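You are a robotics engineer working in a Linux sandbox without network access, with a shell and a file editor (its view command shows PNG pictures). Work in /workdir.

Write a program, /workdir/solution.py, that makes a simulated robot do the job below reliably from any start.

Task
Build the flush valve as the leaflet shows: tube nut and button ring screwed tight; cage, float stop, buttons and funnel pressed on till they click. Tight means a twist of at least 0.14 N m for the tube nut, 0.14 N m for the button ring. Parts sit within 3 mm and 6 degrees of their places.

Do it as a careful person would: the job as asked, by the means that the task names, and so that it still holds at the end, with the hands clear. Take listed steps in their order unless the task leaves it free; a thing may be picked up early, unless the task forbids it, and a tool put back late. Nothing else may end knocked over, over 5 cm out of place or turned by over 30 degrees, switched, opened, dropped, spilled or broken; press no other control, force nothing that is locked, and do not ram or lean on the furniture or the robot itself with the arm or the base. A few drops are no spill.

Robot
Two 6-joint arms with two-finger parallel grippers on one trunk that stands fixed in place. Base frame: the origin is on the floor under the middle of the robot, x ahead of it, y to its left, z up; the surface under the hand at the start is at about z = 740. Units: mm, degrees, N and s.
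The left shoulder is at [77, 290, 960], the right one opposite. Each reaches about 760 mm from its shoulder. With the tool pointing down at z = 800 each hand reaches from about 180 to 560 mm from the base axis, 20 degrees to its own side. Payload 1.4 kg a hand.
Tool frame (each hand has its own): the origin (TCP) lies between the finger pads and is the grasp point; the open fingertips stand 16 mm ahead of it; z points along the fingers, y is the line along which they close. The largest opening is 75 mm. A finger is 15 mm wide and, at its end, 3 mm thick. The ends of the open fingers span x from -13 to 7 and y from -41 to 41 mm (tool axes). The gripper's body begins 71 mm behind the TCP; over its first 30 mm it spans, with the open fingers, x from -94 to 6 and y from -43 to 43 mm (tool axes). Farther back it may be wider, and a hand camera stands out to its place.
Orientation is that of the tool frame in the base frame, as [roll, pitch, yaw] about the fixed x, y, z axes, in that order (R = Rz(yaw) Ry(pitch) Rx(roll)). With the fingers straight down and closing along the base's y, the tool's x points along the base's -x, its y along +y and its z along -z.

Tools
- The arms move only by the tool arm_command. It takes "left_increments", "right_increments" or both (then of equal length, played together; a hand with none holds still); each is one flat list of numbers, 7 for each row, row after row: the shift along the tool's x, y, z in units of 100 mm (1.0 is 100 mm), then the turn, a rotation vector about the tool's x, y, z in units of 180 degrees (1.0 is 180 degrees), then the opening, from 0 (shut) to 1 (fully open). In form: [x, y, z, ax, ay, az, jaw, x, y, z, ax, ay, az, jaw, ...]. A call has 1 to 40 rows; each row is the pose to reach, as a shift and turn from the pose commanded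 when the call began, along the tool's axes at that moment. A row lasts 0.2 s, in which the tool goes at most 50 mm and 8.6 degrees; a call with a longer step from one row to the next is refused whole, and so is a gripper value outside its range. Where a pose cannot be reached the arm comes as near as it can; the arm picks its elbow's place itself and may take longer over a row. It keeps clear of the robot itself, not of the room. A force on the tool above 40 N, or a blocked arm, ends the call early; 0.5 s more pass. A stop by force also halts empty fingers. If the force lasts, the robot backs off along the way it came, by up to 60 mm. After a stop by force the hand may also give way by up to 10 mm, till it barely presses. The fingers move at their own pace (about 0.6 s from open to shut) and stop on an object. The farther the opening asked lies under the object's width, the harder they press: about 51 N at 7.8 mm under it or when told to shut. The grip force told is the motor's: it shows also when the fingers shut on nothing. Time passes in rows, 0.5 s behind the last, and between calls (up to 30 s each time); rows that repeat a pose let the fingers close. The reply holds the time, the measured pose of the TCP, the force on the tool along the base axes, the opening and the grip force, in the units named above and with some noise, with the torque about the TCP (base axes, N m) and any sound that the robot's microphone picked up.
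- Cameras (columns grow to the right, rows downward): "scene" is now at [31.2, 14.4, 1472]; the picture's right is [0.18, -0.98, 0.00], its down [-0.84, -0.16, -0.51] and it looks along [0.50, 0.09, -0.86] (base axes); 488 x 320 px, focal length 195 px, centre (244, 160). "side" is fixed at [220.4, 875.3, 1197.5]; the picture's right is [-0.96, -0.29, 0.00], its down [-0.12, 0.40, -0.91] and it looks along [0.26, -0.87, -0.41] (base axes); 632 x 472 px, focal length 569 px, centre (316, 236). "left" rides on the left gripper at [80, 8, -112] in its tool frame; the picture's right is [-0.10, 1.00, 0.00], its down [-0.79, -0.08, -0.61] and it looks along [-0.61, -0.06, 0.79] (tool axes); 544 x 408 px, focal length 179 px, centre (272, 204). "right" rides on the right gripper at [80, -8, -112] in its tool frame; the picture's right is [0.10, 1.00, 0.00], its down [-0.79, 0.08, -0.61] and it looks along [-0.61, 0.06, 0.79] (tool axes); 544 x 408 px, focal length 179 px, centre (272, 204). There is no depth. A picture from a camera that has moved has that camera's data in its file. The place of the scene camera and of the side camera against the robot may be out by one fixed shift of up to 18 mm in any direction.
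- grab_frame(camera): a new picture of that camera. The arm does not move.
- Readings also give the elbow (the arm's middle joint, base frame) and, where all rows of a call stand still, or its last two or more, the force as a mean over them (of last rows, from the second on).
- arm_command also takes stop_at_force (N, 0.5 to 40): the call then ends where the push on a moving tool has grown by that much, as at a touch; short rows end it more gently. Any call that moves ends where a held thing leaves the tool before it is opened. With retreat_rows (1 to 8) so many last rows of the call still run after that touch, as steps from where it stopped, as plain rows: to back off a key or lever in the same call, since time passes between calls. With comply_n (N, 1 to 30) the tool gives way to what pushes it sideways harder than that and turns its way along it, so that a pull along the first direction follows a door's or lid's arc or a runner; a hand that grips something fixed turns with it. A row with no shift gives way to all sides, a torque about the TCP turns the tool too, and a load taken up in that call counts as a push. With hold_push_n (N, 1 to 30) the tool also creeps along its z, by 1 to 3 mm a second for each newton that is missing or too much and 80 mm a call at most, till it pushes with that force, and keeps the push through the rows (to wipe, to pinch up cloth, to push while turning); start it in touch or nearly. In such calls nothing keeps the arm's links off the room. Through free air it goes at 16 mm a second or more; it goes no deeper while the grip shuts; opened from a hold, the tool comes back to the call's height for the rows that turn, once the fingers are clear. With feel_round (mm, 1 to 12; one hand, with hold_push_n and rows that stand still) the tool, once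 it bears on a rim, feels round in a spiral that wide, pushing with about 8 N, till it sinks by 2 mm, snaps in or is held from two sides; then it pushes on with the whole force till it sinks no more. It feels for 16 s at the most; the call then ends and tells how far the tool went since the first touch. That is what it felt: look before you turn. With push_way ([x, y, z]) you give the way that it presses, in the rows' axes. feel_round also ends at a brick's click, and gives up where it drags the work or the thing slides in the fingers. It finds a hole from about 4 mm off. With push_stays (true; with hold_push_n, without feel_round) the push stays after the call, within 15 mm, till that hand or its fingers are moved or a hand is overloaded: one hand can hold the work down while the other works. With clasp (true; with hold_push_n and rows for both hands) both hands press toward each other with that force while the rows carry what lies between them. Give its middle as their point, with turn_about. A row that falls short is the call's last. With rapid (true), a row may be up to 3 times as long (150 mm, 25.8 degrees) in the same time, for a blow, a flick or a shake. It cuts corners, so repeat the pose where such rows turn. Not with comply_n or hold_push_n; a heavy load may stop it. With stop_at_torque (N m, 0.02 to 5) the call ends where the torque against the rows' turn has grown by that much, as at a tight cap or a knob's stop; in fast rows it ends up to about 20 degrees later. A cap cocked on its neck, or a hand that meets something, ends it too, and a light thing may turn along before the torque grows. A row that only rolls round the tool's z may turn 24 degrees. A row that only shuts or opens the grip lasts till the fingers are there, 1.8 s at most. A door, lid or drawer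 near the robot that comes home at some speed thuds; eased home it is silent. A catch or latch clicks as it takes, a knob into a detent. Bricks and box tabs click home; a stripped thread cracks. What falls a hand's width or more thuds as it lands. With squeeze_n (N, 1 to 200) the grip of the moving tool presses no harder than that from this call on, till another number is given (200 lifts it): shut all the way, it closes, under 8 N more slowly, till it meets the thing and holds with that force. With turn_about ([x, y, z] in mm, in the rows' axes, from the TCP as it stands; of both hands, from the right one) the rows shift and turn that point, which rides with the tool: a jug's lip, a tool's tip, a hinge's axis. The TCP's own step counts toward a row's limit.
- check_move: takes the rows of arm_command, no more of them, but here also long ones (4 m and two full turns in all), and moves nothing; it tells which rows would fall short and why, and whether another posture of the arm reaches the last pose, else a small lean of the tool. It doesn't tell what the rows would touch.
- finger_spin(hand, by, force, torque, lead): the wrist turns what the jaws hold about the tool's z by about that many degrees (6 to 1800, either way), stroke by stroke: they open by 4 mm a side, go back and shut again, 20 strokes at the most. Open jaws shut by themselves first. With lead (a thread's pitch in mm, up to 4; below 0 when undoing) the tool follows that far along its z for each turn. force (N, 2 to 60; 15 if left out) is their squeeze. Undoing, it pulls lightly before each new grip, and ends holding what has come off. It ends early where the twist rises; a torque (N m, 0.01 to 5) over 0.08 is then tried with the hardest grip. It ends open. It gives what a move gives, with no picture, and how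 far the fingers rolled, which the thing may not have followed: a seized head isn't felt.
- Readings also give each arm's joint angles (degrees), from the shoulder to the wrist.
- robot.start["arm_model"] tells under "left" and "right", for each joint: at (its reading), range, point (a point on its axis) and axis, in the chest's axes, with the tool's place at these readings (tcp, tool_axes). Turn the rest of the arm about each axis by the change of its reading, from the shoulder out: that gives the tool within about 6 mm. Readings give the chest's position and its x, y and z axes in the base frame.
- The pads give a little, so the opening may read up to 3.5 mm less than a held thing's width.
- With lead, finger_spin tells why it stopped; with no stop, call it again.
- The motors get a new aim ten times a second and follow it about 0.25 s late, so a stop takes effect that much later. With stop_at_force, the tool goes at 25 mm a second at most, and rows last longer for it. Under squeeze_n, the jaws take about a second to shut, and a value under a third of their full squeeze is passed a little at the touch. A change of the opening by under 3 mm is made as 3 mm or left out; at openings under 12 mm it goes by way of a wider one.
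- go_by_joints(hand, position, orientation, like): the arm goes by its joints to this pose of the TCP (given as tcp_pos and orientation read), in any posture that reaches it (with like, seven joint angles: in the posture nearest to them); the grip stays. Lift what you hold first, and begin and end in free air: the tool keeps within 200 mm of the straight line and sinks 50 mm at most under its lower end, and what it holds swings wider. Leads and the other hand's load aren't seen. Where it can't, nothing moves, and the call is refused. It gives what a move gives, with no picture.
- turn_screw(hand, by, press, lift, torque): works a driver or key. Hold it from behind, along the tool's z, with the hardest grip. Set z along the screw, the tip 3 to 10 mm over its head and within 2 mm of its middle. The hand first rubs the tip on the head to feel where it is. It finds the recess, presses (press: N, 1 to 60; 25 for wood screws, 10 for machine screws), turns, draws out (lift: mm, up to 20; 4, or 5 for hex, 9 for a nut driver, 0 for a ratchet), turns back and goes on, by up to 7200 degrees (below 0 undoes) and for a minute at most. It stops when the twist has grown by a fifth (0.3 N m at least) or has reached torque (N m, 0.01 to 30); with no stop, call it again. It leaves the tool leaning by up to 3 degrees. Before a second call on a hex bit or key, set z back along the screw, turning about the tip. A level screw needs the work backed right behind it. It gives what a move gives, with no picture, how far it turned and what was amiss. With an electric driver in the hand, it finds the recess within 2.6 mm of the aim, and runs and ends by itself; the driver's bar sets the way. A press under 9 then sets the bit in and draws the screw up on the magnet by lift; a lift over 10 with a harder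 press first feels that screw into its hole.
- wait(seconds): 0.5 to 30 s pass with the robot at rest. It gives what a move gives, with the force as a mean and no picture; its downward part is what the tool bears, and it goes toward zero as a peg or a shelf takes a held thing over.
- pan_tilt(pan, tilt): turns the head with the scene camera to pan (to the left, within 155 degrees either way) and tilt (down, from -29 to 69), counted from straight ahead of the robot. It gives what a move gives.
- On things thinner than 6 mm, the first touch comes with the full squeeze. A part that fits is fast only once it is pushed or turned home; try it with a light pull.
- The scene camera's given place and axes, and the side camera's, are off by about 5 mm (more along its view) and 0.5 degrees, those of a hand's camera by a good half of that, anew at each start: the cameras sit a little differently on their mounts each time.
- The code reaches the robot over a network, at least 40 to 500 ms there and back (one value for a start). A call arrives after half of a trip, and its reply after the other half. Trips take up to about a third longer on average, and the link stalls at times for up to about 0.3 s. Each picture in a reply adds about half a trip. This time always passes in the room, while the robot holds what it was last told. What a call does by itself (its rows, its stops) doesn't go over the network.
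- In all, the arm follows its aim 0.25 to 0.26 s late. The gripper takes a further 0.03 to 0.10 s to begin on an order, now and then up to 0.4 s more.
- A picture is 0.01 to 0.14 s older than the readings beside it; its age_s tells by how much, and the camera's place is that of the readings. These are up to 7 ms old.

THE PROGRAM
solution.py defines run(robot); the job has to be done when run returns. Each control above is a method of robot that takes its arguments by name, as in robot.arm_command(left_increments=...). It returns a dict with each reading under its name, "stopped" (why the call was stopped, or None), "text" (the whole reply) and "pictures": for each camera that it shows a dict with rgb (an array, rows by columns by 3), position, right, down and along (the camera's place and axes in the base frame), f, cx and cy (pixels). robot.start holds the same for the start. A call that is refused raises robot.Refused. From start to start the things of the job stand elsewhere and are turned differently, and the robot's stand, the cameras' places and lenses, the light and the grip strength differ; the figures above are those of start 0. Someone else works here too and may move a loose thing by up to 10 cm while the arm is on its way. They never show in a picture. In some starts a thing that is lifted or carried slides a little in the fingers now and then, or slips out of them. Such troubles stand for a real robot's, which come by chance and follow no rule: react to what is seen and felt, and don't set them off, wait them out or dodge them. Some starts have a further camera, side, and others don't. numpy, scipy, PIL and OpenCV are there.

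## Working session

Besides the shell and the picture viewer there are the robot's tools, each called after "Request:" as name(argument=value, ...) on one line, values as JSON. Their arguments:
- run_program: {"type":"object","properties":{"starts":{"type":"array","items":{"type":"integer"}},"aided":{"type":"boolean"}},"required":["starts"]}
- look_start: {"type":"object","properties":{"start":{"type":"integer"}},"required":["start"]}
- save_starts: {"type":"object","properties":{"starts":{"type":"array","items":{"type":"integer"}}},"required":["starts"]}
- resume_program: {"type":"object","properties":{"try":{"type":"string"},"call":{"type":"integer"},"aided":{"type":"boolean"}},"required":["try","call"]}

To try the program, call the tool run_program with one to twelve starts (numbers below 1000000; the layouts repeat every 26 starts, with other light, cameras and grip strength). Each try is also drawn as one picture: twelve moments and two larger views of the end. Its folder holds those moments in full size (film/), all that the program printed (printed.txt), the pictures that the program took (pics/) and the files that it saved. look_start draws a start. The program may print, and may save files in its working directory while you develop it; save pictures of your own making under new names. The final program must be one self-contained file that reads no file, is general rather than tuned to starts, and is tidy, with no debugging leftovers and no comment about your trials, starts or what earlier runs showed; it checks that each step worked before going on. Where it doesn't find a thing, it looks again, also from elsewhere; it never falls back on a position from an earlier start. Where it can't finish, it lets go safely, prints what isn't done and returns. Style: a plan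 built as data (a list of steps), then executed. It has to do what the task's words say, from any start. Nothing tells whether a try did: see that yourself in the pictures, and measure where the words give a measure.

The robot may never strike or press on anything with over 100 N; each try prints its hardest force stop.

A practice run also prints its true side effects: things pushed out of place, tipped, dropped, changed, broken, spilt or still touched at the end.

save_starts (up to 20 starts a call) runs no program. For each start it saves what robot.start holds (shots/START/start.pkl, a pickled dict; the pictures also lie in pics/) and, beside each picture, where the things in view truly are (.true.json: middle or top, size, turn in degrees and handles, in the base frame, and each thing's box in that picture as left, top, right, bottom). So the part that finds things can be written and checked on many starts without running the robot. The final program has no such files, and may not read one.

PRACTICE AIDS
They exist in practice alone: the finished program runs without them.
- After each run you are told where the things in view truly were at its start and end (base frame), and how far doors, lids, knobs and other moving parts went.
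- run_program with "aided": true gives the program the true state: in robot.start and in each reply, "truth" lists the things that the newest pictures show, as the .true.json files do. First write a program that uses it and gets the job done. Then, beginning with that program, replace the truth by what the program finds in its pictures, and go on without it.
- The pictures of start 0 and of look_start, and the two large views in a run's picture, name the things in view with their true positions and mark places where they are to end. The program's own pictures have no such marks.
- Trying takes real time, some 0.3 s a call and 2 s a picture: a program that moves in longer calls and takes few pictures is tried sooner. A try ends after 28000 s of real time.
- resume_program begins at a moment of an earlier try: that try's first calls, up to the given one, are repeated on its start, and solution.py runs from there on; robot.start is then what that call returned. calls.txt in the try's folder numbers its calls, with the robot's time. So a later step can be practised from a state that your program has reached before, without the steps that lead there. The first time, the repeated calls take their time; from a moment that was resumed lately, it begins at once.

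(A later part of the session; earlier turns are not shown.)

```bash
cd /workdir && cat src/a_geo.py src/b_solid.py src/c_parts.py
```

```text
"""Builds the flush valve with two soft arms.

The hand cameras follow the edges of the parts.  One Kalman filter holds the poses of all parts and
the errors of both arms, so every picture also calibrates the arm that took it.  Grips, viewpoints and
paths are chosen by a search against a collision model.  PLAN lists the steps; run() executes them.
Units: mm, degrees (radians inside the filter), N.  Poses are 4 x 4 matrices.
"""
from copy import copy
from dataclasses import dataclass, field
from functools import cached_property, lru_cache

import cv2
import numpy as np
from scipy.spatial import ConvexHull
from scipy.spatial.transform import Rotation

cv2.setNumThreads(1)
rad, deg, norm = np.radians, np.degrees, np.linalg.norm
TABLE = 739.8
SIDE = {'left': 1, 'right': -1}
OTHER = {'left': 'right', 'right': 'left'}


# ---------------------------------------------------------------- poses

def shift(x=0.0, y=0.0, z=0.0):
    x, y, z = np.broadcast_arrays(x, y, z)
    T = np.tile(np.eye(4), x.shape + (1, 1))
    T[..., 0, 3], T[..., 1, 3], T[..., 2, 3] = x, y, z
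    return T


def turn(axis, angle):
    angle = rad(np.asarray(angle, float))
    i, j = {'x': (1, 2), 'y': (2, 0), 'z': (0, 1)}[axis]
    T = np.tile(np.eye(4), angle.shape + (1, 1))
    T[..., i, i] = T[..., j, j] = np.cos(angle)
    T[..., j, i], T[..., i, j] = np.sin(angle), -np.sin(angle)
    return T


def pose(R, p):
    T = np.eye(4)
    T[:3, :3], T[:3, 3] = R, p
    return T


def inv(T):
    out = np.array(T)
    out[..., :3, :3] = np.swapaxes(T[..., :3, :3], -1, -2)
    out[..., :3, 3:] = -out[..., :3, :3] @ T[..., :3, 3:]
    return out


def carry(T, points):
    """The points, given in the frame T, in the outer frame."""
    points = np.asarray(points, float)
    origin = T[..., :3, 3] if points.ndim == 1 or T.ndim == 2 else T[..., None, :3, 3]
    return points @ np.swapaxes(T[..., :3, :3], -1, -2) + origin


def exp(x):
    return pose(Rotation.from_rotvec(x[3:]).as_matrix(), x[:3])


def log(T):
    return np.r_[T[:3, 3], Rotation.from_matrix(T[:3, :3]).as_rotvec()]


def adjoint(T):
    A = np.zeros((6, 6))
    A[:3, :3] = A[3:, 3:] = T[:3, :3]
    A[:3, 3:] = np.cross(T[:3, 3], T[:3, :3].T).T
    return A


def unit(v):
    return v / np.maximum(norm(v, axis=-1, keepdims=True), 1e-12)


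def wrap(angle):
    return (angle + 180) % 360 - 180


def bearing(v):
    return deg(np.arctan2(v[..., 1], v[..., 0]))


def tilt(T):
    return deg(np.arccos(np.clip(T[..., 2, 2], -1, 1)))


def down(heading, lean):
    """Fingers down, the camera behind them as seen along the heading; a positive lean points them ahead."""
    return turn('z', heading) @ turn('y', 180 - np.asarray(lean, float))


def lifted(T, mm):
    """The tool moved upward, square to the line along which its fingers close."""
    up = unit([0, 0, 1] - T[..., 2:3, 1] * T[..., :3, 1])
    return shift(*np.moveaxis(mm * up, -1, 0)) @ T


def between(A, B, fractions):
    x = log(inv(A) @ B)
    return np.array([A @ exp(x * f) for f in fractions])


# ---------------------------------------------------------------- arms

JOINT_MIN = np.array([-148, -88, 22, -88, 2, -118.0])
JOINT_MAX = np.array([173, 118, 175, 88, 178, 118.0])
UPPER_ARM, FOREARM, FOREARM_BEND = 264.0, np.hypot(245, 60), deg(np.arctan2(60, 245))
WRIST_TO_TOOL = np.array([44, 0, 166.3])


def shoulder(hand):
    return np.array([60, 300.0 * SIDE[hand], 960])


def links(hand, q):
    """The frames after each of the six joints; the last is the tool's."""
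    s, q = SIDE[hand], np.moveaxis(np.asarray(q, float), -1, 0)
    a = shift(*shoulder(hand)) @ turn('z', -s * q[0])
    b = a @ shift(20) @ turn('y', q[1])
    c = b @ shift(z=UPPER_ARM) @ turn('y', q[2] - 90)
    d = c @ shift(245, 0, 60) @ turn('y', q[3] - 90)
    e = d @ shift(z=-74) @ turn('x', s * (q[4] - 90))
    return a, b, c, d, e, e @ down(s * q[5], 0) @ shift(*WRIST_TO_TOOL)


def joint_screws(hand, q):
    """Where the joints lie and the axes about which they turn."""
    s, frames = SIDE[hand], links(hand, q)
    a, b, c, d, e, _ = frames
    axes = [-s * a[..., :3, 2], b[..., :3, 1], c[..., :3, 1], d[..., :3, 1], s * e[..., :3, 0], s * e[..., :3, 2]]
    return np.stack([f[..., :3, 3] for f in (a, b, c, d, e, e)], -2), np.stack(axes, -2), frames[-1]


def joints_for(hand, T):
    """The joint angles that put the tool at T; the elbow is straight where T is out of reach."""
    s = SIDE[hand]
    wrist = T[..., :3, 3] - T[..., :3, :3] @ WRIST_TO_TOOL - shoulder(hand)
    swing = bearing(wrist)
    M = turn('z', -swing) @ T @ turn('y', 180)
    pitch = np.arctan2(M[..., 0, 2], M[..., 2, 2])
    r = np.hypot(wrist[..., 0], wrist[..., 1]) - 20 + 74 * np.sin(pitch)
    z = wrist[..., 2] + 74 * np.cos(pitch)
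    d = np.hypot(r, z)
    rise = np.arccos(np.clip((UPPER_ARM ** 2 + d * d - FOREARM ** 2) / (2 * UPPER_ARM * d), -1, 1))
    fold = np.arccos(np.clip((UPPER_ARM ** 2 + FOREARM ** 2 - d * d) / (2 * UPPER_ARM * FOREARM), -1, 1))
    q2, q3 = deg(np.arctan2(r, z) - rise), 180 - deg(fold) + FOREARM_BEND
    return np.stack([-s * swing, q2, q3, wrap(deg(pitch) + 180 - q2 - q3),
                     90 - s * deg(np.arcsin(np.clip(M[..., 1, 2], -1, 1))),
                     s * deg(np.arctan2(M[..., 1, 0], M[..., 1, 1]))], -1)


def joint_margin(q):
    return np.minimum(q - JOINT_MIN, JOINT_MAX - q).min(-1)


# ---------------------------------------------------------------- solids

class Block:
    """A convex body, given by its corners."""

    def __init__(self, corners):
        self.hull = ConvexHull(np.array(corners, float))
        planes = self.hull.equations
        self.planes = planes[np.unique(planes.round(4), axis=0, return_index=True)[1]]
        self.corners = self.hull.points[self.hull.vertices]

    def distance(self, P):
        return (P @ self.planes[:, :3].T + self.planes[:, 3]).max(-1)

    def hides(self, P, D):
        a, b = P @ self.planes[:, :3].T + self.planes[:, 3], D @ self.planes[:, :3].T
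        t = -a / np.where(abs(b) < 1e-9, 1e-9, b)
        return np.where(b <= -1e-9, t, 0).max(1).clip(0) < np.where(b > -1e-9, t, 1).min(1).clip(None, 1)

    def creases(self):
        """Rows of point, tangent, the normals of both faces, length and whether the crease stands out."""
        hull, rows = self.hull, []
        for i, (face, neighbours) in enumerate(zip(hull.simplices, hull.neighbors)):
            for k, j in enumerate(neighbours):
                m, n = hull.equations[i, :3], hull.equations[j, :3]
                if i < j and m @ n < 0.999:
                    a, b = hull.points[np.delete(face, k)]
                    count = int(np.clip(norm(b - a) / 2.5, 2, 30))
                    rows += [np.r_[a + (b - a) * (t + 0.5) / count, unit(b - a), m, n, norm(b - a) / count, 1]
                             for t in range(count)]
        return np.array(rows)

    def skin(self, step):
        points = []
        for a, b, c in self.hull.points[self.hull.simplices]:
            n = int(max(norm(a - b), norm(b - c), norm(c - a)) / step * 2) + 1
            u, v = np.mgrid[:n + 1, :n + 1].reshape(2, -1, 1) / n
            points.append((a + u * (b - a) + v * (c - a))[(u + v)[:, 0] < 1.001])
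        return np.vstack([self.corners, self.creases()[:, :3]] + points)


class Lathe:
    """A turned body about an upright axis through (x, y); its profile of (radius, height) runs anticlockwise."""

    def __init__(self, profile, x=0.0, y=0.0):
        self.at, self.profile = np.array([x, y, 0.0]), np.array(profile, float)
        self.side = np.roll(self.profile, -1, 0) - self.profile
        self.normal = unit(self.side[:, ::-1] * [1, -1])
        (r, z), (dr, dz) = self.profile.T, self.side.T
        self.cones = np.c_[r, z, dr, np.where(abs(dz) > 1e-3, dz, 1e-3)][(r > 0) | (r + dr > 0)]
        self.bands = np.c_[np.maximum(r, r + dr), z, z + dz][dz > 0]
        self.corners = np.array([self.at + [a * r.max(), b * r.max(), c]
                                 for a in (-1, 1) for b in (-1, 1) for c in (z.min(), z.max())])

    def distance(self, P):
        r, z = np.hypot(P[..., 0] - self.at[0], P[..., 1] - self.at[1]), P[..., 2]
        bore, nearest = self.profile[:, 0].min() or -99, np.inf
        for radius, low, high in self.bands:
            a, b = np.maximum(r - radius, bore - r), np.maximum(z - high, low - z)
            nearest = np.minimum(nearest, np.hypot(a.clip(0), b.clip(0)) + np.maximum(a, b).clip(None, 0))
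        return nearest

    def hides(self, P, D):
        r, z, dr, dz = self.cones.T
        (x, y, h), (u, v, w) = (P - self.at).T[..., None], D.T[..., None]
        r0, r1 = r + dr / dz * (h - z), dr / dz * w
        a, b = u * u + v * v - r1 * r1 + 1e-12, x * u + y * v - r0 * r1
        square = b * b - a * (x * x + y * y - r0 * r0)
        root, hit = np.sqrt(square.clip(0)), False
        for t in ((-b - root) / a, (-b + root) / a):
            along = (h - z + t * w) / dz
            hit = hit | (square > 0) & (t > 0) & (t < 1) & (along >= 0) & (along <= 1)
        return hit.any(1)

    def circle(self, r, z, count):
        a = (np.arange(count) + 0.5) * 2 * np.pi / count
        out = np.c_[np.cos(a), np.sin(a), 0 * a]
        return self.at + r * out + [0, 0, z], out

    def creases(self):
        rows = []
        for i, (r, z) in enumerate(self.profile):
            if r > 0:
                count = int(np.clip(2.5 * r, 20, 64))
                P, out = self.circle(r, z, count)
                m, n = (out * k[0] + [0, 0, k[1]] for k in self.normal[[i - 1, i]])
                convex = self.side[i - 1] @ self.normal[i] >= 0
                rows.append(np.c_[P, np.cross([0, 0, 1], out), m, n,
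                                  np.tile([2 * np.pi * r / count, convex], (count, 1))])
        return np.vstack(rows)

    def flanks(self):
        """Rows of axis x, y, radius, height, normal, hand and length for the two lines of the outline."""
        rows = []
        for start, side, normal in zip(self.profile, self.side, self.normal):
            if normal[0] > 0.5 and side[1] > 2:
                count = int(np.clip(side[1] / 2, 2, 24))
                rows += [np.r_[self.at[:2], start + side * (t + 0.5) / count, normal, sign, norm(side) / count]
                         for t in range(count) for sign in (-1, 1)]
        return np.reshape(rows, (-1, 8))

    def skin(self, step):
        return np.vstack([self.circle(*(start + side * t), int(7 * start[0] / step) + 6)[0]
                          for start, side in zip(self.profile, self.side)
                          for t in np.linspace(0, 1, int(norm(side) / step) + 1, endpoint=False)])


class Solid:
    """Blocks and lathes that move as one, for seeing and for keeping clear."""

    def __init__(self, *pieces):
        self.pieces = pieces
        self.corners = np.vstack([p.corners for p in pieces])
        self.middle = (self.corners.min(0) + self.corners.max(0)) / 2
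        self.radius = norm(self.corners - self.middle, axis=1).max()

    @cached_property
    def creases(self):
        return np.vstack([p.creases() for p in self.pieces])

    @cached_property
    def flanks(self):
        return np.vstack([np.zeros((0, 8))] + [p.flanks() for p in self.pieces if isinstance(p, Lathe)])

    @cached_property
    def skin(self):
        """Points on the surface, about 7 mm apart."""
        P = np.vstack([p.skin(7.0) for p in self.pieces])
        P = P[self.distance(P) > -1.5]
        return P[np.sort(np.unique((P / 6).round(), axis=0, return_index=True)[1])]

    @cached_property
    def extremes(self):
        P = np.vstack([p.corners if isinstance(p, Block) else p.creases()[:, :3] for p in self.pieces])
        return P[ConvexHull(P).vertices]

    @cached_property
    def clusters(self):
        """The skin in equal groups, with a ball round each."""
        groups = [np.vstack([self.skin] + [p.corners for p in self.pieces if isinstance(p, Block)])]
        while len(groups[0]) > 30:
            ordered = [g[g[:, np.ptp(g, axis=0).argmax()].argsort()] for g in groups]
            groups = [half for g in ordered for half in (g[:(len(g) + 1) // 2], g[len(g) // 2:])]
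        groups = np.array(groups)
        centres = (groups.min(1) + groups.max(1)) / 2
        return groups, centres, norm(groups - centres[:, None], axis=2).max(1)

    def distance(self, P):
        return np.min([p.distance(P) for p in self.pieces], axis=0)

    def hides(self, P, eye):
        D = eye - P
        t = np.clip(((self.middle - P) * D).sum(1) / (D * D).sum(1), 0, 1)
        hidden = norm(P + t[:, None] * D - self.middle, axis=1) < self.radius
        if hidden.any():
            P, D = P[hidden], D[hidden]
            hidden[hidden] = np.any([p.hides(P, D) for p in self.pieces], axis=0)
        return hidden

    def edges(self, eye):
        """Points, tangents, outward directions, lengths and outline flags of the edges that face the eye."""
        E = self.creases
        view = unit(eye - E[:, :3])
        facing = np.sort([(E[:, 6:9] * view).sum(1), (E[:, 9:12] * view).sum(1)], axis=0)
        x, y, r, z, nr, nz, sign, length = self.flanks.T
        k = (r - nz / nr * (eye[2] - z)) / np.hypot(eye[0] - x, eye[1] - y).clip(1e-6)
        a = np.arctan2(eye[1] - y, eye[0] - x) + sign * np.arccos(k.clip(-1, 1))
        c, s = np.cos(a), np.sin(a)
        keep = np.r_[np.where(E[:, 13] > 0, facing[1], facing[0]) > 0.02, abs(k) < 0.98]
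        return [column[keep] for column in (
            np.r_[E[:, :3], np.c_[x + r * c, y + r * s, z]],
            np.r_[E[:, 3:6], np.c_[-nz * c, -nz * s, nr]],
            np.r_[unit(E[:, 6:9] + E[:, 9:12]), np.c_[nr * c, nr * s, nz]],
            np.r_[E[:, 12], length],
            np.r_[facing[0] <= 0.02, np.ones(len(k), bool)])]


def box(x, y, z):
    return Block([(a, b, c) for a in x for b in y for c in z])


def sleeve(radius, bore, low, high, x=0.0):
    return Lathe([(bore, low), (radius, low), (radius, high), (bore, high)], x)


# ---------------------------------------------------------------- the robot's shape

FINGER = (((7.3, 16, 2.4), (-2, 16, 2.4), (-13, 6, 4.3), (-30, -12.8, 7.8), (7, -12.8, 7.8)),
          ((7, -12.8, 7.8), (-30, -12.8, 7.8), (-66, -47, 22), (7, -47, 22)))


class Fingers:
    """The outline of both fingers as the hand's own camera sees it; it tells how the camera sits on its mount."""
    LINE = np.array([(-43.95, 1.98, -30), (-15.04, 0.07, 2.39), (-0.78, 0.08, 16), (7.42, 1.77, 16), (6.56, 7.8, -12.79),
                     (7.05, 15.79, -33)])

    def __init__(self, opening):
        rows = [np.r_[a + (b - a) * (k + 0.5) / count + [0, opening / 2, 0], unit(b - a), outward, norm(b - a) / count]
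                for a, b, count, outward in zip(self.LINE, self.LINE[1:], (14, 5, 2, 8, 12),
                                                ((0, -1, 0), (0, -1, 0), (1, 0, 1), (0, 1, 0), (0, 1, 0)))
                for k in range(count)]
        self.rows = np.vstack([rows, rows * np.r_[np.tile([1, -1, 1], 3), 1]])

    def edges(self, eye):
        return self.rows[:, :3], self.rows[:, 3:6], self.rows[:, 6:9], self.rows[:, 9], self.rows[:, 9] > 0

    def hides(self, P, eye):
        return np.zeros(len(P), bool)


def finger_blocks(opening, corners):
    return [Block([(x, s * (opening / 2 + y), z) for x, z, thick in corners for y in (0, thick)]) for s in (-1, 1)]


@lru_cache(maxsize=None)
def gripper(hand, opening):
    """The fingertips, the rest of the gripper, and the camera on its stalk."""
    y, half = 8 * SIDE[hand], opening / 2 + 23
    return (Solid(*finger_blocks(opening, FINGER[0])),
            Solid(*finger_blocks(opening, FINGER[1]), box((-92, 8), (-half, half), (-60, -45)),
                  box((-94, 8), (-46, 46), (-86, -58)), sleeve(30, 0, -190, -86, -44),
                  box((-140, -44), (-30, 30), (-205, -135))),
            Solid(box((-20, 75), (-10, 10), (-128, -112)), box((70, 99), (y - 13, y + 13), (-135, -105))))


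ARM_LINKS = ((1, Solid(box((-42, 42), (-42, 42), (-40, 305)))),
             (2, Solid(Block([(x, y, z + h) for x, z in ((0, 60), (275, 60)) for y in (-38, 38) for h in (-38, 36)]))),
             (3, Solid(box((-34, 34), (-38, 38), (-75, 32)))))
TRUNK = Solid(box((-300, 165), (-390, 390), (700, 895)), box((-80, 40), (-50, 50), (895, 1500)),
              *(box((5, 115), (y - 55, y + 55), (895, 1000)) for y in (-300, 300)))
FAR = 30.0


def clearance(solid, poses, obstacles):
    """For each pose, the gap between the solid and the obstacles (pairs of solid and pose), up to FAR."""
    groups, centres, radii = solid.clusters
    gaps, centres = np.full(len(poses), FAR), carry(poses, centres)
    for obstacle, T in obstacles:
        k, g = np.nonzero(norm(centres - carry(T, obstacle.middle), axis=2) - radii < obstacle.radius + FAR)
        if len(k):
            near = obstacle.distance(carry(inv(T), centres[k, g])) - radii[g] < gaps[k]
            k, g, M = k[near], g[near], inv(T) @ poses
            for i in range(0, len(k), 2000):
                a, b = k[i:i + 2000], g[i:i + 2000]
                np.minimum.at(gaps, a, obstacle.distance(carry(M[a], groups[b])).min(1))
    return gaps


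def headroom(solid, poses):
    """How far the solid's lowest point is above the table."""
    lowest = poses[..., 2, 3] + (poses[..., 2, :3] @ solid.extremes.T).min(-1)
    return lowest - TABLE


# ---------------------------------------------------------------- the parts

SOCKET_X, ROD_X, BLUE_X, GREEN_X = 64.0, -50.0, -9.8, 12.1


def peg(radius, low, high, bevel, x=0.0):
    return Lathe([(0, low), (radius, low), (radius, high - bevel), (radius - bevel, high), (0, high)], x)


def knob(radius, height, bore):
    return Lathe([(0, 10), (bore, 10), (bore, 0.8), (bore + 0.8, 0), (radius, 0), (radius, height - 1.5),
                  (radius - 1.5, height), (0, height)])


SHAPES = {
    'foot': Solid(sleeve(36, 0, 0, 16), Lathe([(29.4, 16), (33, 16), (33, 24), (30.6, 24), (29.4, 22.8)]),
                  peg(5, 16, 72, 1.1), peg(8, 15.5, 50, 0.3, ROD_X), peg(4, 50, 100, 1, ROD_X),
                  Lathe([(13.2, 15.8), (16.5, 15.8), (16.5, 34), (14.1, 34), (13.2, 33)], SOCKET_X),
                  box((-65.7, -32), (-14.6, 14.6), (0.3, 15.3)), box((30, 82.9), (-18.7, 18.7), (0.3, 15.6))),
    'tube': Solid(sleeve(13, 9.2, 0, 134)),
    'nut': Solid(Lathe([(16.8, 0), (20.9, 0), (20.9, 15), (13.3, 15), (13.3, 10), (16.8, 10)])),
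    'seal': Solid(Lathe([(5.3, 0), (23.9, 0), (23.9, 3.8), (9.5, 3.8), (9.5, 13.8), (5.3, 13.8)])),
    'piston': Solid(Lathe([(5.4, 0), (22, 0), (22, 3.9), (11, 3.9), (11, 66.5), (9.5, 68), (0, 68), (0, 60), (5.4, 60)])),
    'ring float': Solid(sleeve(21.9, 11.6, 0, 30)),
    'cage': Solid(sleeve(28.9, 26.5, 0, 9.7), sleeve(28.9, 26.5, 29.7, 99.8)),
    'side float': Solid(sleeve(14.8, 4.4, 0, 28)),
    'float stop': Solid(knob(7.9, 17.1, 4.2)),
    'cover': Solid(Lathe([(0, 0), (24.3, 0), (25.2, 1), (25.2, 7.8), (28.9, 7.8), (28.9, 13.7), (21.9, 13.7), (21.9, 21.8),
                          (0, 21.8)]),
                   sleeve(18, 14.4, 7.9, 13.7, SOCKET_X), box((27, 48), (-7, 7), (8, 13.6)),
                   peg(3.45, 21.8, 30.8, 0.7, BLUE_X), peg(2.45, 21.8, 30.8, 0.7, GREEN_X)),
    'button ring': Solid(sleeve(27.9, 22.6, 0, 15)),
    'large button': Solid(knob(10.4, 19, 3.7)),
    'small button': Solid(knob(7.4, 19, 2.7)),
    'funnel': Solid(Lathe([(13.3, 0), (16.4, 0), (16.4, 14.8), (20.9, 26), (17.7, 26), (13.3, 14.8)])),
}
COLOUR = {'foot': 'grey', 'tube': 'white', 'nut': 'black', 'seal': 'red', 'piston': 'blue', 'ring float': 'yellow',
          'cage': 'white', 'side float': 'green', 'float stop': 'orange', 'cover': 'grey', 'button ring': 'chrome',
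          'large button': 'chrome', 'small button': 'chrome', 'funnel': 'blue'}
KEYED = ('foot', 'cover')         # all other parts are round

# Where a part is gripped: height on its axis, width there, and how far along the fingers the pads meet it.
GRIPS = {'foot': [(50, 10, 4)], 'tube': [(108, 26, 7)], 'nut': [(9.5, 41.8, 9)], 'seal': [(10, 19, 11.5)],
         'piston': [(50, 22, 7)], 'ring float': [(19, 43.8, 7)], 'cage': [(82, 57.8, 4)],
         'side float': [(17, 29.6, 7)], 'float stop': [(10, 15.8, 10), (9, 15.8, 13)], 'cover': [(18.5, 43.8, 12.5)],
         'button ring': [(9, 55.8, 9)], 'large button': [(13, 20.8, 11.5)], 'small button': [(12.5, 14.8, 13)],
         'funnel': [(25, 41.8, 7)]}
LEANS, HEADINGS = np.arange(-180, 180, 5.0), np.arange(-180, 180, 15.0)
PAD_X = 2.0


@dataclass(frozen=True)
class Grasp:
    height: float
    width: float
    depth: float
    lean: float

    def tool(self, heading):
        """The tool's pose in the part's frame."""
        return shift(z=self.height) @ down(heading, self.lean) @ shift(-PAD_X, 0, -self.depth)

    def opening(self, spare):
        return min(round(self.width + 2 * spare), 75)


@lru_cache(maxsize=None)
def grasps(name):
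    """The grasps of a part, and for each of them and each heading whether the open hand is clear of the part."""
    every, clear = [], []
    for grip in GRIPS[name]:
        here = [Grasp(*grip, lean) for lean in LEANS]
        poses = np.array([g.tool(HEADINGS if name in KEYED else HEADINGS[:1]) for g in here])
        tips, *rest = (clearance(solid, poses.reshape(-1, 4, 4), [(SHAPES[name], np.eye(4))]).reshape(len(here), -1)
                       for solid in gripper('left', here[0].opening(4)))
        every += here
        clear += list((tips > 0.3) & (np.min(rest, axis=0) > 3) & (HEADINGS == HEADINGS))
    return every, np.array(clear)
```

```bash
cd /workdir && cat src/d_picture.py src/e_belief.py
```

```text
# ---------------------------------------------------------------- pictures

HUES = {'red': (2, 12, 0.5), 'orange': (23, 11, 0.66), 'yellow': (48, 13, 0.62), 'green': (125, 40, 0.35),
        'blue': (220, 25, 0.5)}
WOOD = np.array([1.0, 0.83, 0.58])


def ramp(x, zero, one):
    return np.clip((x - zero) / (one - zero), 0, 1)


@dataclass
class Edges:
    """The visible edges of a solid: points in its own frame, pixels, outward normals and lengths in the picture."""
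    points: np.ndarray
    pixels: np.ndarray
    normals: np.ndarray
    length: np.ndarray
    outline: np.ndarray
    seen: float

    @property
    def size(self):
        return np.ptp(self.pixels, axis=0).max()

    @property
    def weight(self):
        return self.length * np.where(self.outline, 1, 0.5)


class Picture:
    def __init__(self, shot):
        self.focal, self.centre = shot['f'], np.array([shot['cx'], shot['cy']]) - 0.5
        self.rgb = shot['rgb'].astype(np.float32)
        self.extent = np.array(self.rgb.shape[1::-1])
        axes = Rotation.from_matrix(np.array([shot['right'], shot['down'], shot['along']]).T)
        self.stated = pose(axes.as_matrix(), shot['position'])
        self.tints = {}

    def project(self, X):
        return X[..., :2] / X[..., 2:].clip(1) * self.focal + self.centre

    def on_level(self, camera, pixels, z):
        """Where the rays through the pixels come down to the height z."""
        flat = (np.asarray(pixels) - self.centre) / self.focal
        ray = flat @ camera[:3, :2].T + camera[:3, 2]
        return camera[:3, 3] + ray * (z - camera[2, 3]) / ray[..., 2:].clip(None, -0.01)

    def inside(self, pixels, border=3):
        return ((pixels > border) & (pixels < self.extent - 1 - border)).all(-1)

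    @staticmethod
    def sample(image, pixels, how=cv2.INTER_LINEAR):
        grid = pixels.astype(np.float32).reshape(len(pixels), -1, 2)
        values = cv2.remap(image, grid, None, how, borderMode=cv2.BORDER_REPLICATE)
        return values.reshape(pixels.shape[:-1] + image.shape[2:])

    @cached_property
    def smooth(self):
        return cv2.GaussianBlur(self.rgb, (0, 0), 0.7)

    @cached_property
    def grain(self):
        """The direction of the edge at each pixel as a doubled angle, of length 1 where the edge is clear."""
        gx, gy = (cv2.Sobel(self.smooth, -1, *order, scale=1 / 8) for order in ((1, 0), (0, 1)))
        xx, yy, xy = (cv2.transform(a * b, np.ones((1, 3))) for a, b in ((gx, gx), (gy, gy), (gx, gy)))
        return np.dstack([xx - yy, 2 * xy]) / (xx + yy + 25)[..., None]

    @cached_property
    def hsv(self):
        """Hue, saturation and value, with the colour cast taken out by the look of the table."""
        h, s, v = cv2.split(cv2.cvtColor(self.smooth[::4, ::4] / 255, cv2.COLOR_RGB2HSV))
        wood = (h > 22) & (h < 55) & (s > 0.28) & (s < 0.6) & (v > 0.25) & (v < 0.95)
        table = np.median(self.smooth[::4, ::4][wood], axis=0) if wood.mean() > 0.04 else 170 * WOOD
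        return cv2.split(cv2.cvtColor(self.smooth * np.float32(WOOD / table), cv2.COLOR_RGB2HSV))

    @cached_property
    def oddness(self):
        """How unlike the table round it each pixel is, from 0 to 1."""
        small = self.smooth[::4, ::4].astype(np.uint8)
        around = cv2.resize(cv2.medianBlur(small, 13), tuple(self.extent)).astype(np.float32)
        ratio = cv2.log((self.smooth + 10) / (around + 10))
        hue = cv2.magnitude(ratio[..., 0] - ratio[..., 1], ratio[..., 2] - ratio[..., 1])
        light = ratio[..., 1] - cv2.GaussianBlur(ratio[..., 1], (0, 0), 3)
        return np.maximum(ramp(hue, 0.05, 0.14), ramp(abs(light), 0.06, 0.2))

    def tint(self, colour):
        """How well each pixel fits a colour, from 0 to 1."""
        if colour not in self.tints:
            h, s, v = self.hsv
            if colour in HUES:
                hue, width, vivid = HUES[colour]
                fit = ramp(abs(wrap(h - hue)), width + 3, width - 3) * ramp(s, vivid - 0.06, vivid + 0.06)
                fit *= ramp(v, 0.1, 0.2)
            elif colour in ('black', 'dark'):
                fit = ramp(v, 0.45, 0.25) if colour == 'black' else ramp(v, 0.8, 0.55)
            elif colour == 'white':
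                fit = ramp(s, 0.32, 0.2) * ramp(v, 0.45, 0.7)
            elif colour == 'grey':
                fit = np.maximum(ramp(s, 0.3, 0.18), (abs(h - 215) < 40) & (s < 0.45)) * ramp(v, 0.12, 0.22)
            elif colour == 'wood':
                fit = ramp(abs(h - 36), 18, 12) * ramp(s, 0.24, 0.34) * ramp(s, 0.68, 0.6)
            else:
                fit = self.oddness
            self.tints[colour] = fit.astype(np.float32)
        return self.tints[colour]

    def edges(self, camera, solid, T, screens=()):
        """The edges of a solid at T that neither it nor the screens, pairs of solid and pose, hide."""
        M, eye = inv(camera) @ T, carry(inv(T), camera[:3, 3])
        points, tangents, outward, length, outline = solid.edges(eye)
        X = carry(M, points)
        pixels = self.project(X)
        lifted = points + 0.1 * outward + unit(eye - points)
        free = ~solid.hides(lifted, eye)
        keep = free & (X[:, 2] > 20) & self.inside(pixels)
        for screen, S in screens:
            if keep.any():
                keep[keep] = ~screen.hides(carry(inv(S) @ T, lifted[keep]), carry(inv(S), camera[:3, 3]))
        if keep.sum() < 10:
            return None
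        X, pixels = X[keep], pixels[keep]
        along, out = (100 * (self.project(X + 0.01 * v[keep] @ M[:3, :3].T) - pixels) for v in (tangents, outward))
        normals = unit(along)[:, ::-1] * [1, -1]
        normals *= np.where((normals * out).sum(1) < 0, -1, 1)[:, None]
        return Edges(points[keep], pixels, normals, length[keep] * norm(along, axis=1), outline[keep],
                     length[keep].sum() / length[free].sum())

    def scores(self, edges, colour, reach):
        """How well the edges and the colour within them fit at each shift of up to reach pixels."""
        low, high = np.floor(edges.pixels.min(0)).astype(int) - 4, np.ceil(edges.pixels.max(0)).astype(int) + 5
        width, height = high - low
        (nx, ny), weight = edges.normals.T, edges.weight / edges.weight.sum()
        rim = weight * edges.outline / max(weight @ edges.outline, 1e-6) * 0.6

        def splat(pixels, values):
            corner, image = np.floor(pixels).astype(int), 0
            for step in ((0, 0), (0, 1), (1, 0), (1, 1)):
                x, y = (corner + step - low).T
                image += np.bincount(y * width + x, values * (1 - abs(pixels - corner - step)).prod(1), width * height)
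            return image.reshape(height, width)

        def window(image):
            return cv2.warpAffine(image, np.float32([[1, 0, reach - low[0]], [0, 1, reach - low[1]]]),
                                  (width + 2 * reach, height + 2 * reach), flags=cv2.INTER_NEAREST)

        kernel = np.dstack([splat(edges.pixels, weight * (nx * nx - ny * ny)), splat(edges.pixels, weight * 2 * nx * ny),
                            splat(edges.pixels - 1.3 * edges.normals, rim) - splat(edges.pixels + 2 * edges.normals, rim)])
        return cv2.matchTemplate(np.dstack([window(self.grain), window(self.tint(colour))]),
                                 kernel.astype(np.float32), cv2.TM_CCORR)

    def match(self, edges, spread):
        """For each edge point, how far out the likeliest step in colour lies, and how strong it is."""
        reach = np.ceil(min(2.5 * np.max(spread), 9)) + 1
        steps = np.arange(-reach, reach + 0.1, 0.5)
        line = edges.pixels[:, None] + edges.normals[:, None] * steps[:, None]
        aside = (edges.normals[:, ::-1] * [1, -1])[:, None]
        values = sum(self.sample(self.rgb, line + k * aside, cv2.INTER_CUBIC) for k in (-0.8, 0, 0.8)) / 3
        slope, steps = norm(values[:, 2:] - values[:, :-2], axis=2), steps[2:-2]
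        before, here, after = slope[:, :-2], slope[:, 1:-1], slope[:, 2:]
        merit = ((here >= before) & (here > after) & (here > 5)) * np.sqrt(here)
        merit = merit * np.exp(-0.5 * (steps / np.reshape(spread, (-1, 1))) ** 2)
        best = np.arange(len(merit)), merit.argmax(1)
        a, b, c = before[best], here[best], after[best]
        found = merit[best] > 0
        return found * (steps[best[1]] + 0.25 * (a - c) / np.minimum(a - 2 * b + c, -1e-6)), found * b

    def gain(self, M, points, normals):
        """Pixels along the normals for each small move of the solid, which stands at M before the camera."""
        X = carry(M, points)
        g = np.c_[normals, -(normals * X[:, :2]).sum(1) / X[:, 2]] * self.focal / X[:, 2:] @ M[:3, :3]
        return np.c_[g, np.cross(points, g)]

    def agreement(self, edges, colour):
        """The share of the edges that the picture bears out, and the share of the inside that has the colour."""
        offset, strength = self.match(edges, 1.0)
        (nx, ny), grain = edges.normals.T, self.sample(self.grain, edges.pixels)
        aligned = grain[:, 0] * (nx * nx - ny * ny) + grain[:, 1] * 2 * nx * ny > 0.5 * norm(grain, axis=1)
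        hit = (strength > 0) * aligned * ramp(abs(offset), 1.3, 0.5)
        inside = self.sample(self.tint(colour), edges.pixels - 1.3 * edges.normals)
        return (np.average(hit, weights=edges.weight),
                np.average(inside, weights=edges.length * (edges.outline + 1e-3)))


# ---------------------------------------------------------------- what is known, and how surely

def spread(mm, degrees):
    return np.r_[np.broadcast_to(mm, 3), rad(np.broadcast_to(degrees, 3))]


# An arm's errors: joint offsets, their drift with posture, the joints' give under the hand's weight, the shoulder's pose.
OFFSET, DRIFT, GIVE, BASE = (slice(6 * k, 6 * k + 6) for k in range(4))
ARM_SPREAD = np.r_[1.2, 1.2, 1.2, 4, 4, 4, 0.15, 0.2, 0.2, 0.3, 0.3, 0.3, 0, 0.3, 0.3, 0.6, 0.6, 0.6, spread(10, 0.6)]
ARM_USUAL = np.r_[np.zeros(12), 0, 0.05, 0.05, 0.4, 0.5, 0, spread(0, [0, -0.7, 0])]
HAND_MASS_CENTRE = np.array([-44, 0, -110.0])


def weight_levers(points, axes, tool):
    return np.cross(axes, carry(tool, HAND_MASS_CENTRE)[..., None, :] - points)[..., 2] / -100


class Belief:
    """An iterated Kalman filter over both arms' errors and a tree of poses: cameras, parts and their parents."""

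    def __init__(self, names):
        self.slot, size = {}, 0
        for name in (*SIDE, *names):
            width = len(ARM_SPREAD) if name in SIDE else 6
            self.slot[name], size = slice(size, size + width), size + width
        self.cov = np.zeros((size, size))
        self.errors, self.joints, self.local, self.parent = {}, {}, {}, {}
        for hand in SIDE:
            self.errors[hand] = ARM_USUAL
            self.cov[self.slot[hand], self.slot[hand]] = np.diag(ARM_SPREAD ** 2)

    def __contains__(self, name):
        return name in self.local

    def read(self, hand, q):
        """Takes new joint readings; the drift fades and is renewed as the joints move."""
        moved = abs(q - self.joints.get(hand, q))
        self.joints[hand] = q
        keep = np.exp(-(moved.sum() / 300 + 0.15 * np.tanh(moved.max() / 2) ** 2))
        rows = np.arange(len(self.cov))[self.slot[hand]][DRIFT]
        self.errors[hand] = np.array(self.errors[hand])
        self.errors[hand][DRIFT] *= keep
        self.cov[rows] *= keep
        self.cov[:, rows] *= keep
        self.cov[rows, rows] += (1 - keep ** 2) * ARM_SPREAD[DRIFT] ** 2

    def base(self, hand):
        return shift(*shoulder(hand)) @ exp(self.errors[hand][BASE]) @ shift(*-shoulder(hand))

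    def bend(self, hand, q):
        e = self.errors[hand]
        return e[OFFSET] + e[DRIFT] + e[GIVE] * weight_levers(*joint_screws(hand, q))

    def tool(self, hand, q):
        """Where the tool truly is at these readings."""
        return self.base(hand) @ links(hand, q + self.bend(hand, q))[-1]

    def reach(self, hand, T):
        """The readings at which the tool truly is at T."""
        q = joints_for(hand, inv(self.base(hand)) @ T)
        return q - self.bend(hand, q - self.errors[hand][OFFSET])

    def frame(self, name):
        """A pose in the base frame, and how its small moves in its own axes hang on the state."""
        if name in SIDE:
            q = self.joints[name]
            points, axes, T = joint_screws(name, q + self.bend(name, q))
            turns = adjoint(inv(T)) @ rad(np.c_[np.cross(points, axes), axes].T)
            J = np.zeros((6, len(self.cov)))
            J[:, self.slot[name]] = np.c_[turns, turns, turns * weight_levers(points, axes, T),
                                          adjoint(inv(T) @ shift(*shoulder(name)))]
            return self.base(name) @ T, J
        if name is None:
            return np.eye(4), np.zeros((6, len(self.cov)))
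        T, J = self.frame(self.parent[name])
        J = adjoint(inv(self.local[name])) @ J
        J[:, self.slot[name]] += np.eye(6)
        return T @ self.local[name], J

    def __getitem__(self, name):
        if name in SIDE:
            return self.tool(name, self.joints[name])
        return np.eye(4) if name is None else self[self.parent[name]] @ self.local[name]

    def relative(self, seen_from, name):
        """The pose of name in the frame of an earlier frame() result, with its Jacobian."""
        (C, JC), (T, J) = seen_from, self.frame(name)
        return inv(C) @ T, J - adjoint(inv(T) @ C) @ JC

    def put(self, name, parent, local, sigma, axes=None):
        """Starts afresh with a pose in the parent's frame."""
        self.parent[name], self.local[name] = parent, local
        self.cov[self.slot[name]] = self.cov[:, self.slot[name]] = 0
        self.loosen(name, sigma, axes)

    def loosen(self, name, sigma, axes=None):
        """Allows for an unseen move, given along the axes of a frame that is told in the parent's (default: these)."""
        local = self.local[name]
        A = adjoint(inv(local) @ (shift(*local[:3, 3]) if axes is None else axes))
        self.cov[self.slot[name], self.slot[name]] += A * sigma ** 2 @ A.T

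    def attach(self, name, parent):
        """Hangs a pose on another parent without changing what is known."""
        local, J = self.relative(self.frame(parent), name)
        self.cov[self.slot[name]] = J @ self.cov
        self.cov[:, self.slot[name]] = self.cov @ J.T
        self.parent[name], self.local[name] = parent, local

    def pin(self, name, misfit, sigma):
        """Takes in that misfit(pose in the parent's frame) is zero within sigma."""
        local, sigma = self.local[name], np.asarray(sigma, float)
        H = np.zeros((len(sigma), len(self.cov)))
        H[:, self.slot[name]] = np.transpose([misfit(local @ exp(1e-4 * e)) - misfit(local) for e in np.eye(6)]) / 1e-4
        self.become(self.updated(H / sigma[:, None], -misfit(local) / sigma)[0])

    def become(self, other):
        vars(self).update(vars(other))

    def forget(self, name):
        del self.local[name], self.parent[name]
        self.cov[self.slot[name]] = self.cov[:, self.slot[name]] = 0

    def copy(self):
        twin = copy(self)
        for key in ('cov', 'errors', 'joints', 'local', 'parent'):
            setattr(twin, key, getattr(self, key).copy())
        return twin

    def updated(self, H, z):
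        """The belief after measurements z = H dx + unit noise, and the step dx to it."""
        PH = self.cov @ H.T
        K = np.linalg.solve(H @ PH + np.eye(len(z)), PH.T).T
        dx, new = K @ z, self.copy()
        new.cov = self.cov - K @ PH.T
        new.cov = (new.cov + new.cov.T) / 2
        new.errors = {hand: e + dx[self.slot[hand]] for hand, e in self.errors.items()}
        new.local = {name: T @ exp(dx[self.slot[name]]) for name, T in self.local.items()}
        return new, dx


def edge_evidence(picture, M, edges, targets, weight, scale):
    """Boils the matched edges of one solid down to six rows of unit noise; edges may all seem a little out or aside."""
    miss = ((targets - picture.project(carry(M, edges.points))) * edges.normals).sum(1)
    J = np.c_[picture.gain(M, edges.points, edges.normals), 0.25 * edges.outline, 0.12 * edges.normals]
    weight = weight / (1 + (miss / scale) ** 2)
    weight = weight / (1 + weight.sum() / 80) / 0.35 ** 2
    A, b = J.T * weight @ J, J.T * weight @ miss
    nuisance = A[:6, 6:] @ np.linalg.inv(A[6:, 6:] + np.eye(3))
    power, axes = np.linalg.eigh(A[:6, :6] - nuisance @ A[6:, :6])
    root = np.sqrt(power.clip(1e-6))
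    return root[:, None] * axes.T, axes.T @ (b[:6] - nuisance @ b[6:]) / root


def peaks(scores, count):
    """The highest local maxima of a map of shifts, as pairs of score and shift."""
    y, x = np.nonzero(scores >= cv2.dilate(scores, np.ones((5, 5), np.uint8)))
    return [(scores[y[k], x[k]], np.array([x[k], y[k]]) - len(scores) // 2) for k in np.argsort(-scores[y, x])[:count]]


def consistent_shifts(candidates, cov):
    """The likeliest choice among candidates (index, gain, shift), given the joint covariance of all shifts."""
    best, best_total = {}, 0
    for seed in sorted(candidates, key=lambda c: -c[1])[:6]:
        mean, C, chosen, total, left = np.zeros(len(cov)), cov, {}, 0, [seed]
        while left:
            rated = []
            for k, gain, offset in left:
                at = slice(2 * k, 2 * k + 2)
                miss = offset - mean[at]
                surprise = miss @ np.linalg.solve(C[at, at], miss)
                rated.append((gain - surprise / 2 if surprise < 20 else -1, k, at, miss, offset))
            gain, k, at, miss, offset = max(rated, key=lambda r: r[0])
            if gain <= 0:
                break
            K = C[:, at] @ np.linalg.inv(C[at, at])
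            mean, C, chosen[k], total = mean + K @ miss, C - K @ C[at], offset, total + gain
            left = [c for c in candidates if c[0] not in chosen]
        if total > best_total:
            best, best_total = chosen, total
    return best


def align(prior, picture, camera, solids, screens):
    """Fits the belief to the edges of the solids (name: solid and colour); screens(belief, name) may hide them.

    Returns the new belief and, for each solid in view, its edges and how well the picture bears them out.
    """
    def edges_of(belief, names):
        C = belief[camera]
        found = {name: picture.edges(C, solids[name][0], belief[name], screens(belief, name)) for name in names}
        return {name: edges for name, edges in found.items() if edges and edges.size > 5}

    in_view, eye = edges_of(prior, solids), prior.frame(camera)
    names, rows, slack, candidates = list(in_view), [], [], []
    for k, (name, edges) in enumerate(in_view.items()):
        M, J = prior.relative(eye, name)
        rows.append(picture.gain(M, np.tile(edges.points.mean(0), (2, 1)), np.eye(2)) @ J)
        slack += [1.2 + 0.015 * edges.size] * 2
        reach = int(min(3.5 * np.sqrt(np.diag(rows[k] @ prior.cov @ rows[k].T).max()) + 4, 60))
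        candidates += [(k, 25 * (score - 0.2), offset)
                       for score, offset in peaks(picture.scores(edges, solids[name][1], reach), 4) if score > 0.2]
    chosen = {}
    if candidates:
        H, slack = np.vstack(rows), np.array(slack)
        chosen = consistent_shifts(candidates, H @ prior.cov @ H.T + np.diag(slack ** 2))
    rating = {name: (edges, 0.0) for name, edges in in_view.items()}
    while chosen:
        pick = np.ravel([(2 * k, 2 * k + 1) for k in chosen])
        belief, dx = prior.updated(H[pick] / slack[pick, None], np.ravel(list(chosen.values())) / slack[pick])
        doubt = belief.cov
        for shrink in (1.0, 0.5, 0.0):
            matched, eye = {}, belief.frame(camera)
            for name, edges in edges_of(belief, [names[k] for k in chosen]).items():
                M, J = belief.relative(eye, name)
                G = picture.gain(M, edges.points, edges.normals)
                sigma = np.hypot(0.8, shrink * np.sqrt((G @ (J @ doubt @ J.T) * G).sum(1)))
                offset, strength = picture.match(edges, sigma)
                weight = edges.weight / edges.length.clip(2) * strength / (strength + 15)
                weight *= 0.4 if solids[name][1] == 'chrome' else 1
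                matched[name] = edges, edges.pixels + offset[:, None] * edges.normals, weight, 0.6 * sigma
            for _ in range(2 * bool(matched)):
                eye, blocks = belief.frame(camera), []
                for name, evidence in matched.items():
                    M, J = belief.relative(eye, name)
                    A, z = edge_evidence(picture, M, *evidence)
                    blocks.append(np.c_[A @ J, z + A @ J @ dx])
                blocks = np.vstack(blocks)
                belief, dx = prior.updated(blocks[:, :-1], blocks[:, -1])
        for name, edges in edges_of(belief, matched).items():
            shape, colour = picture.agreement(edges, solids[name][1])
            rating[name] = edges, shape * min(1, 0.6 + colour)
        good = {k: offset for k, offset in chosen.items() if rating[names[k]][1] > FAIR}
        if len(good) == len(chosen):
            return belief, rating
        chosen = good
    return prior, rating


FAIR = 0.35
```

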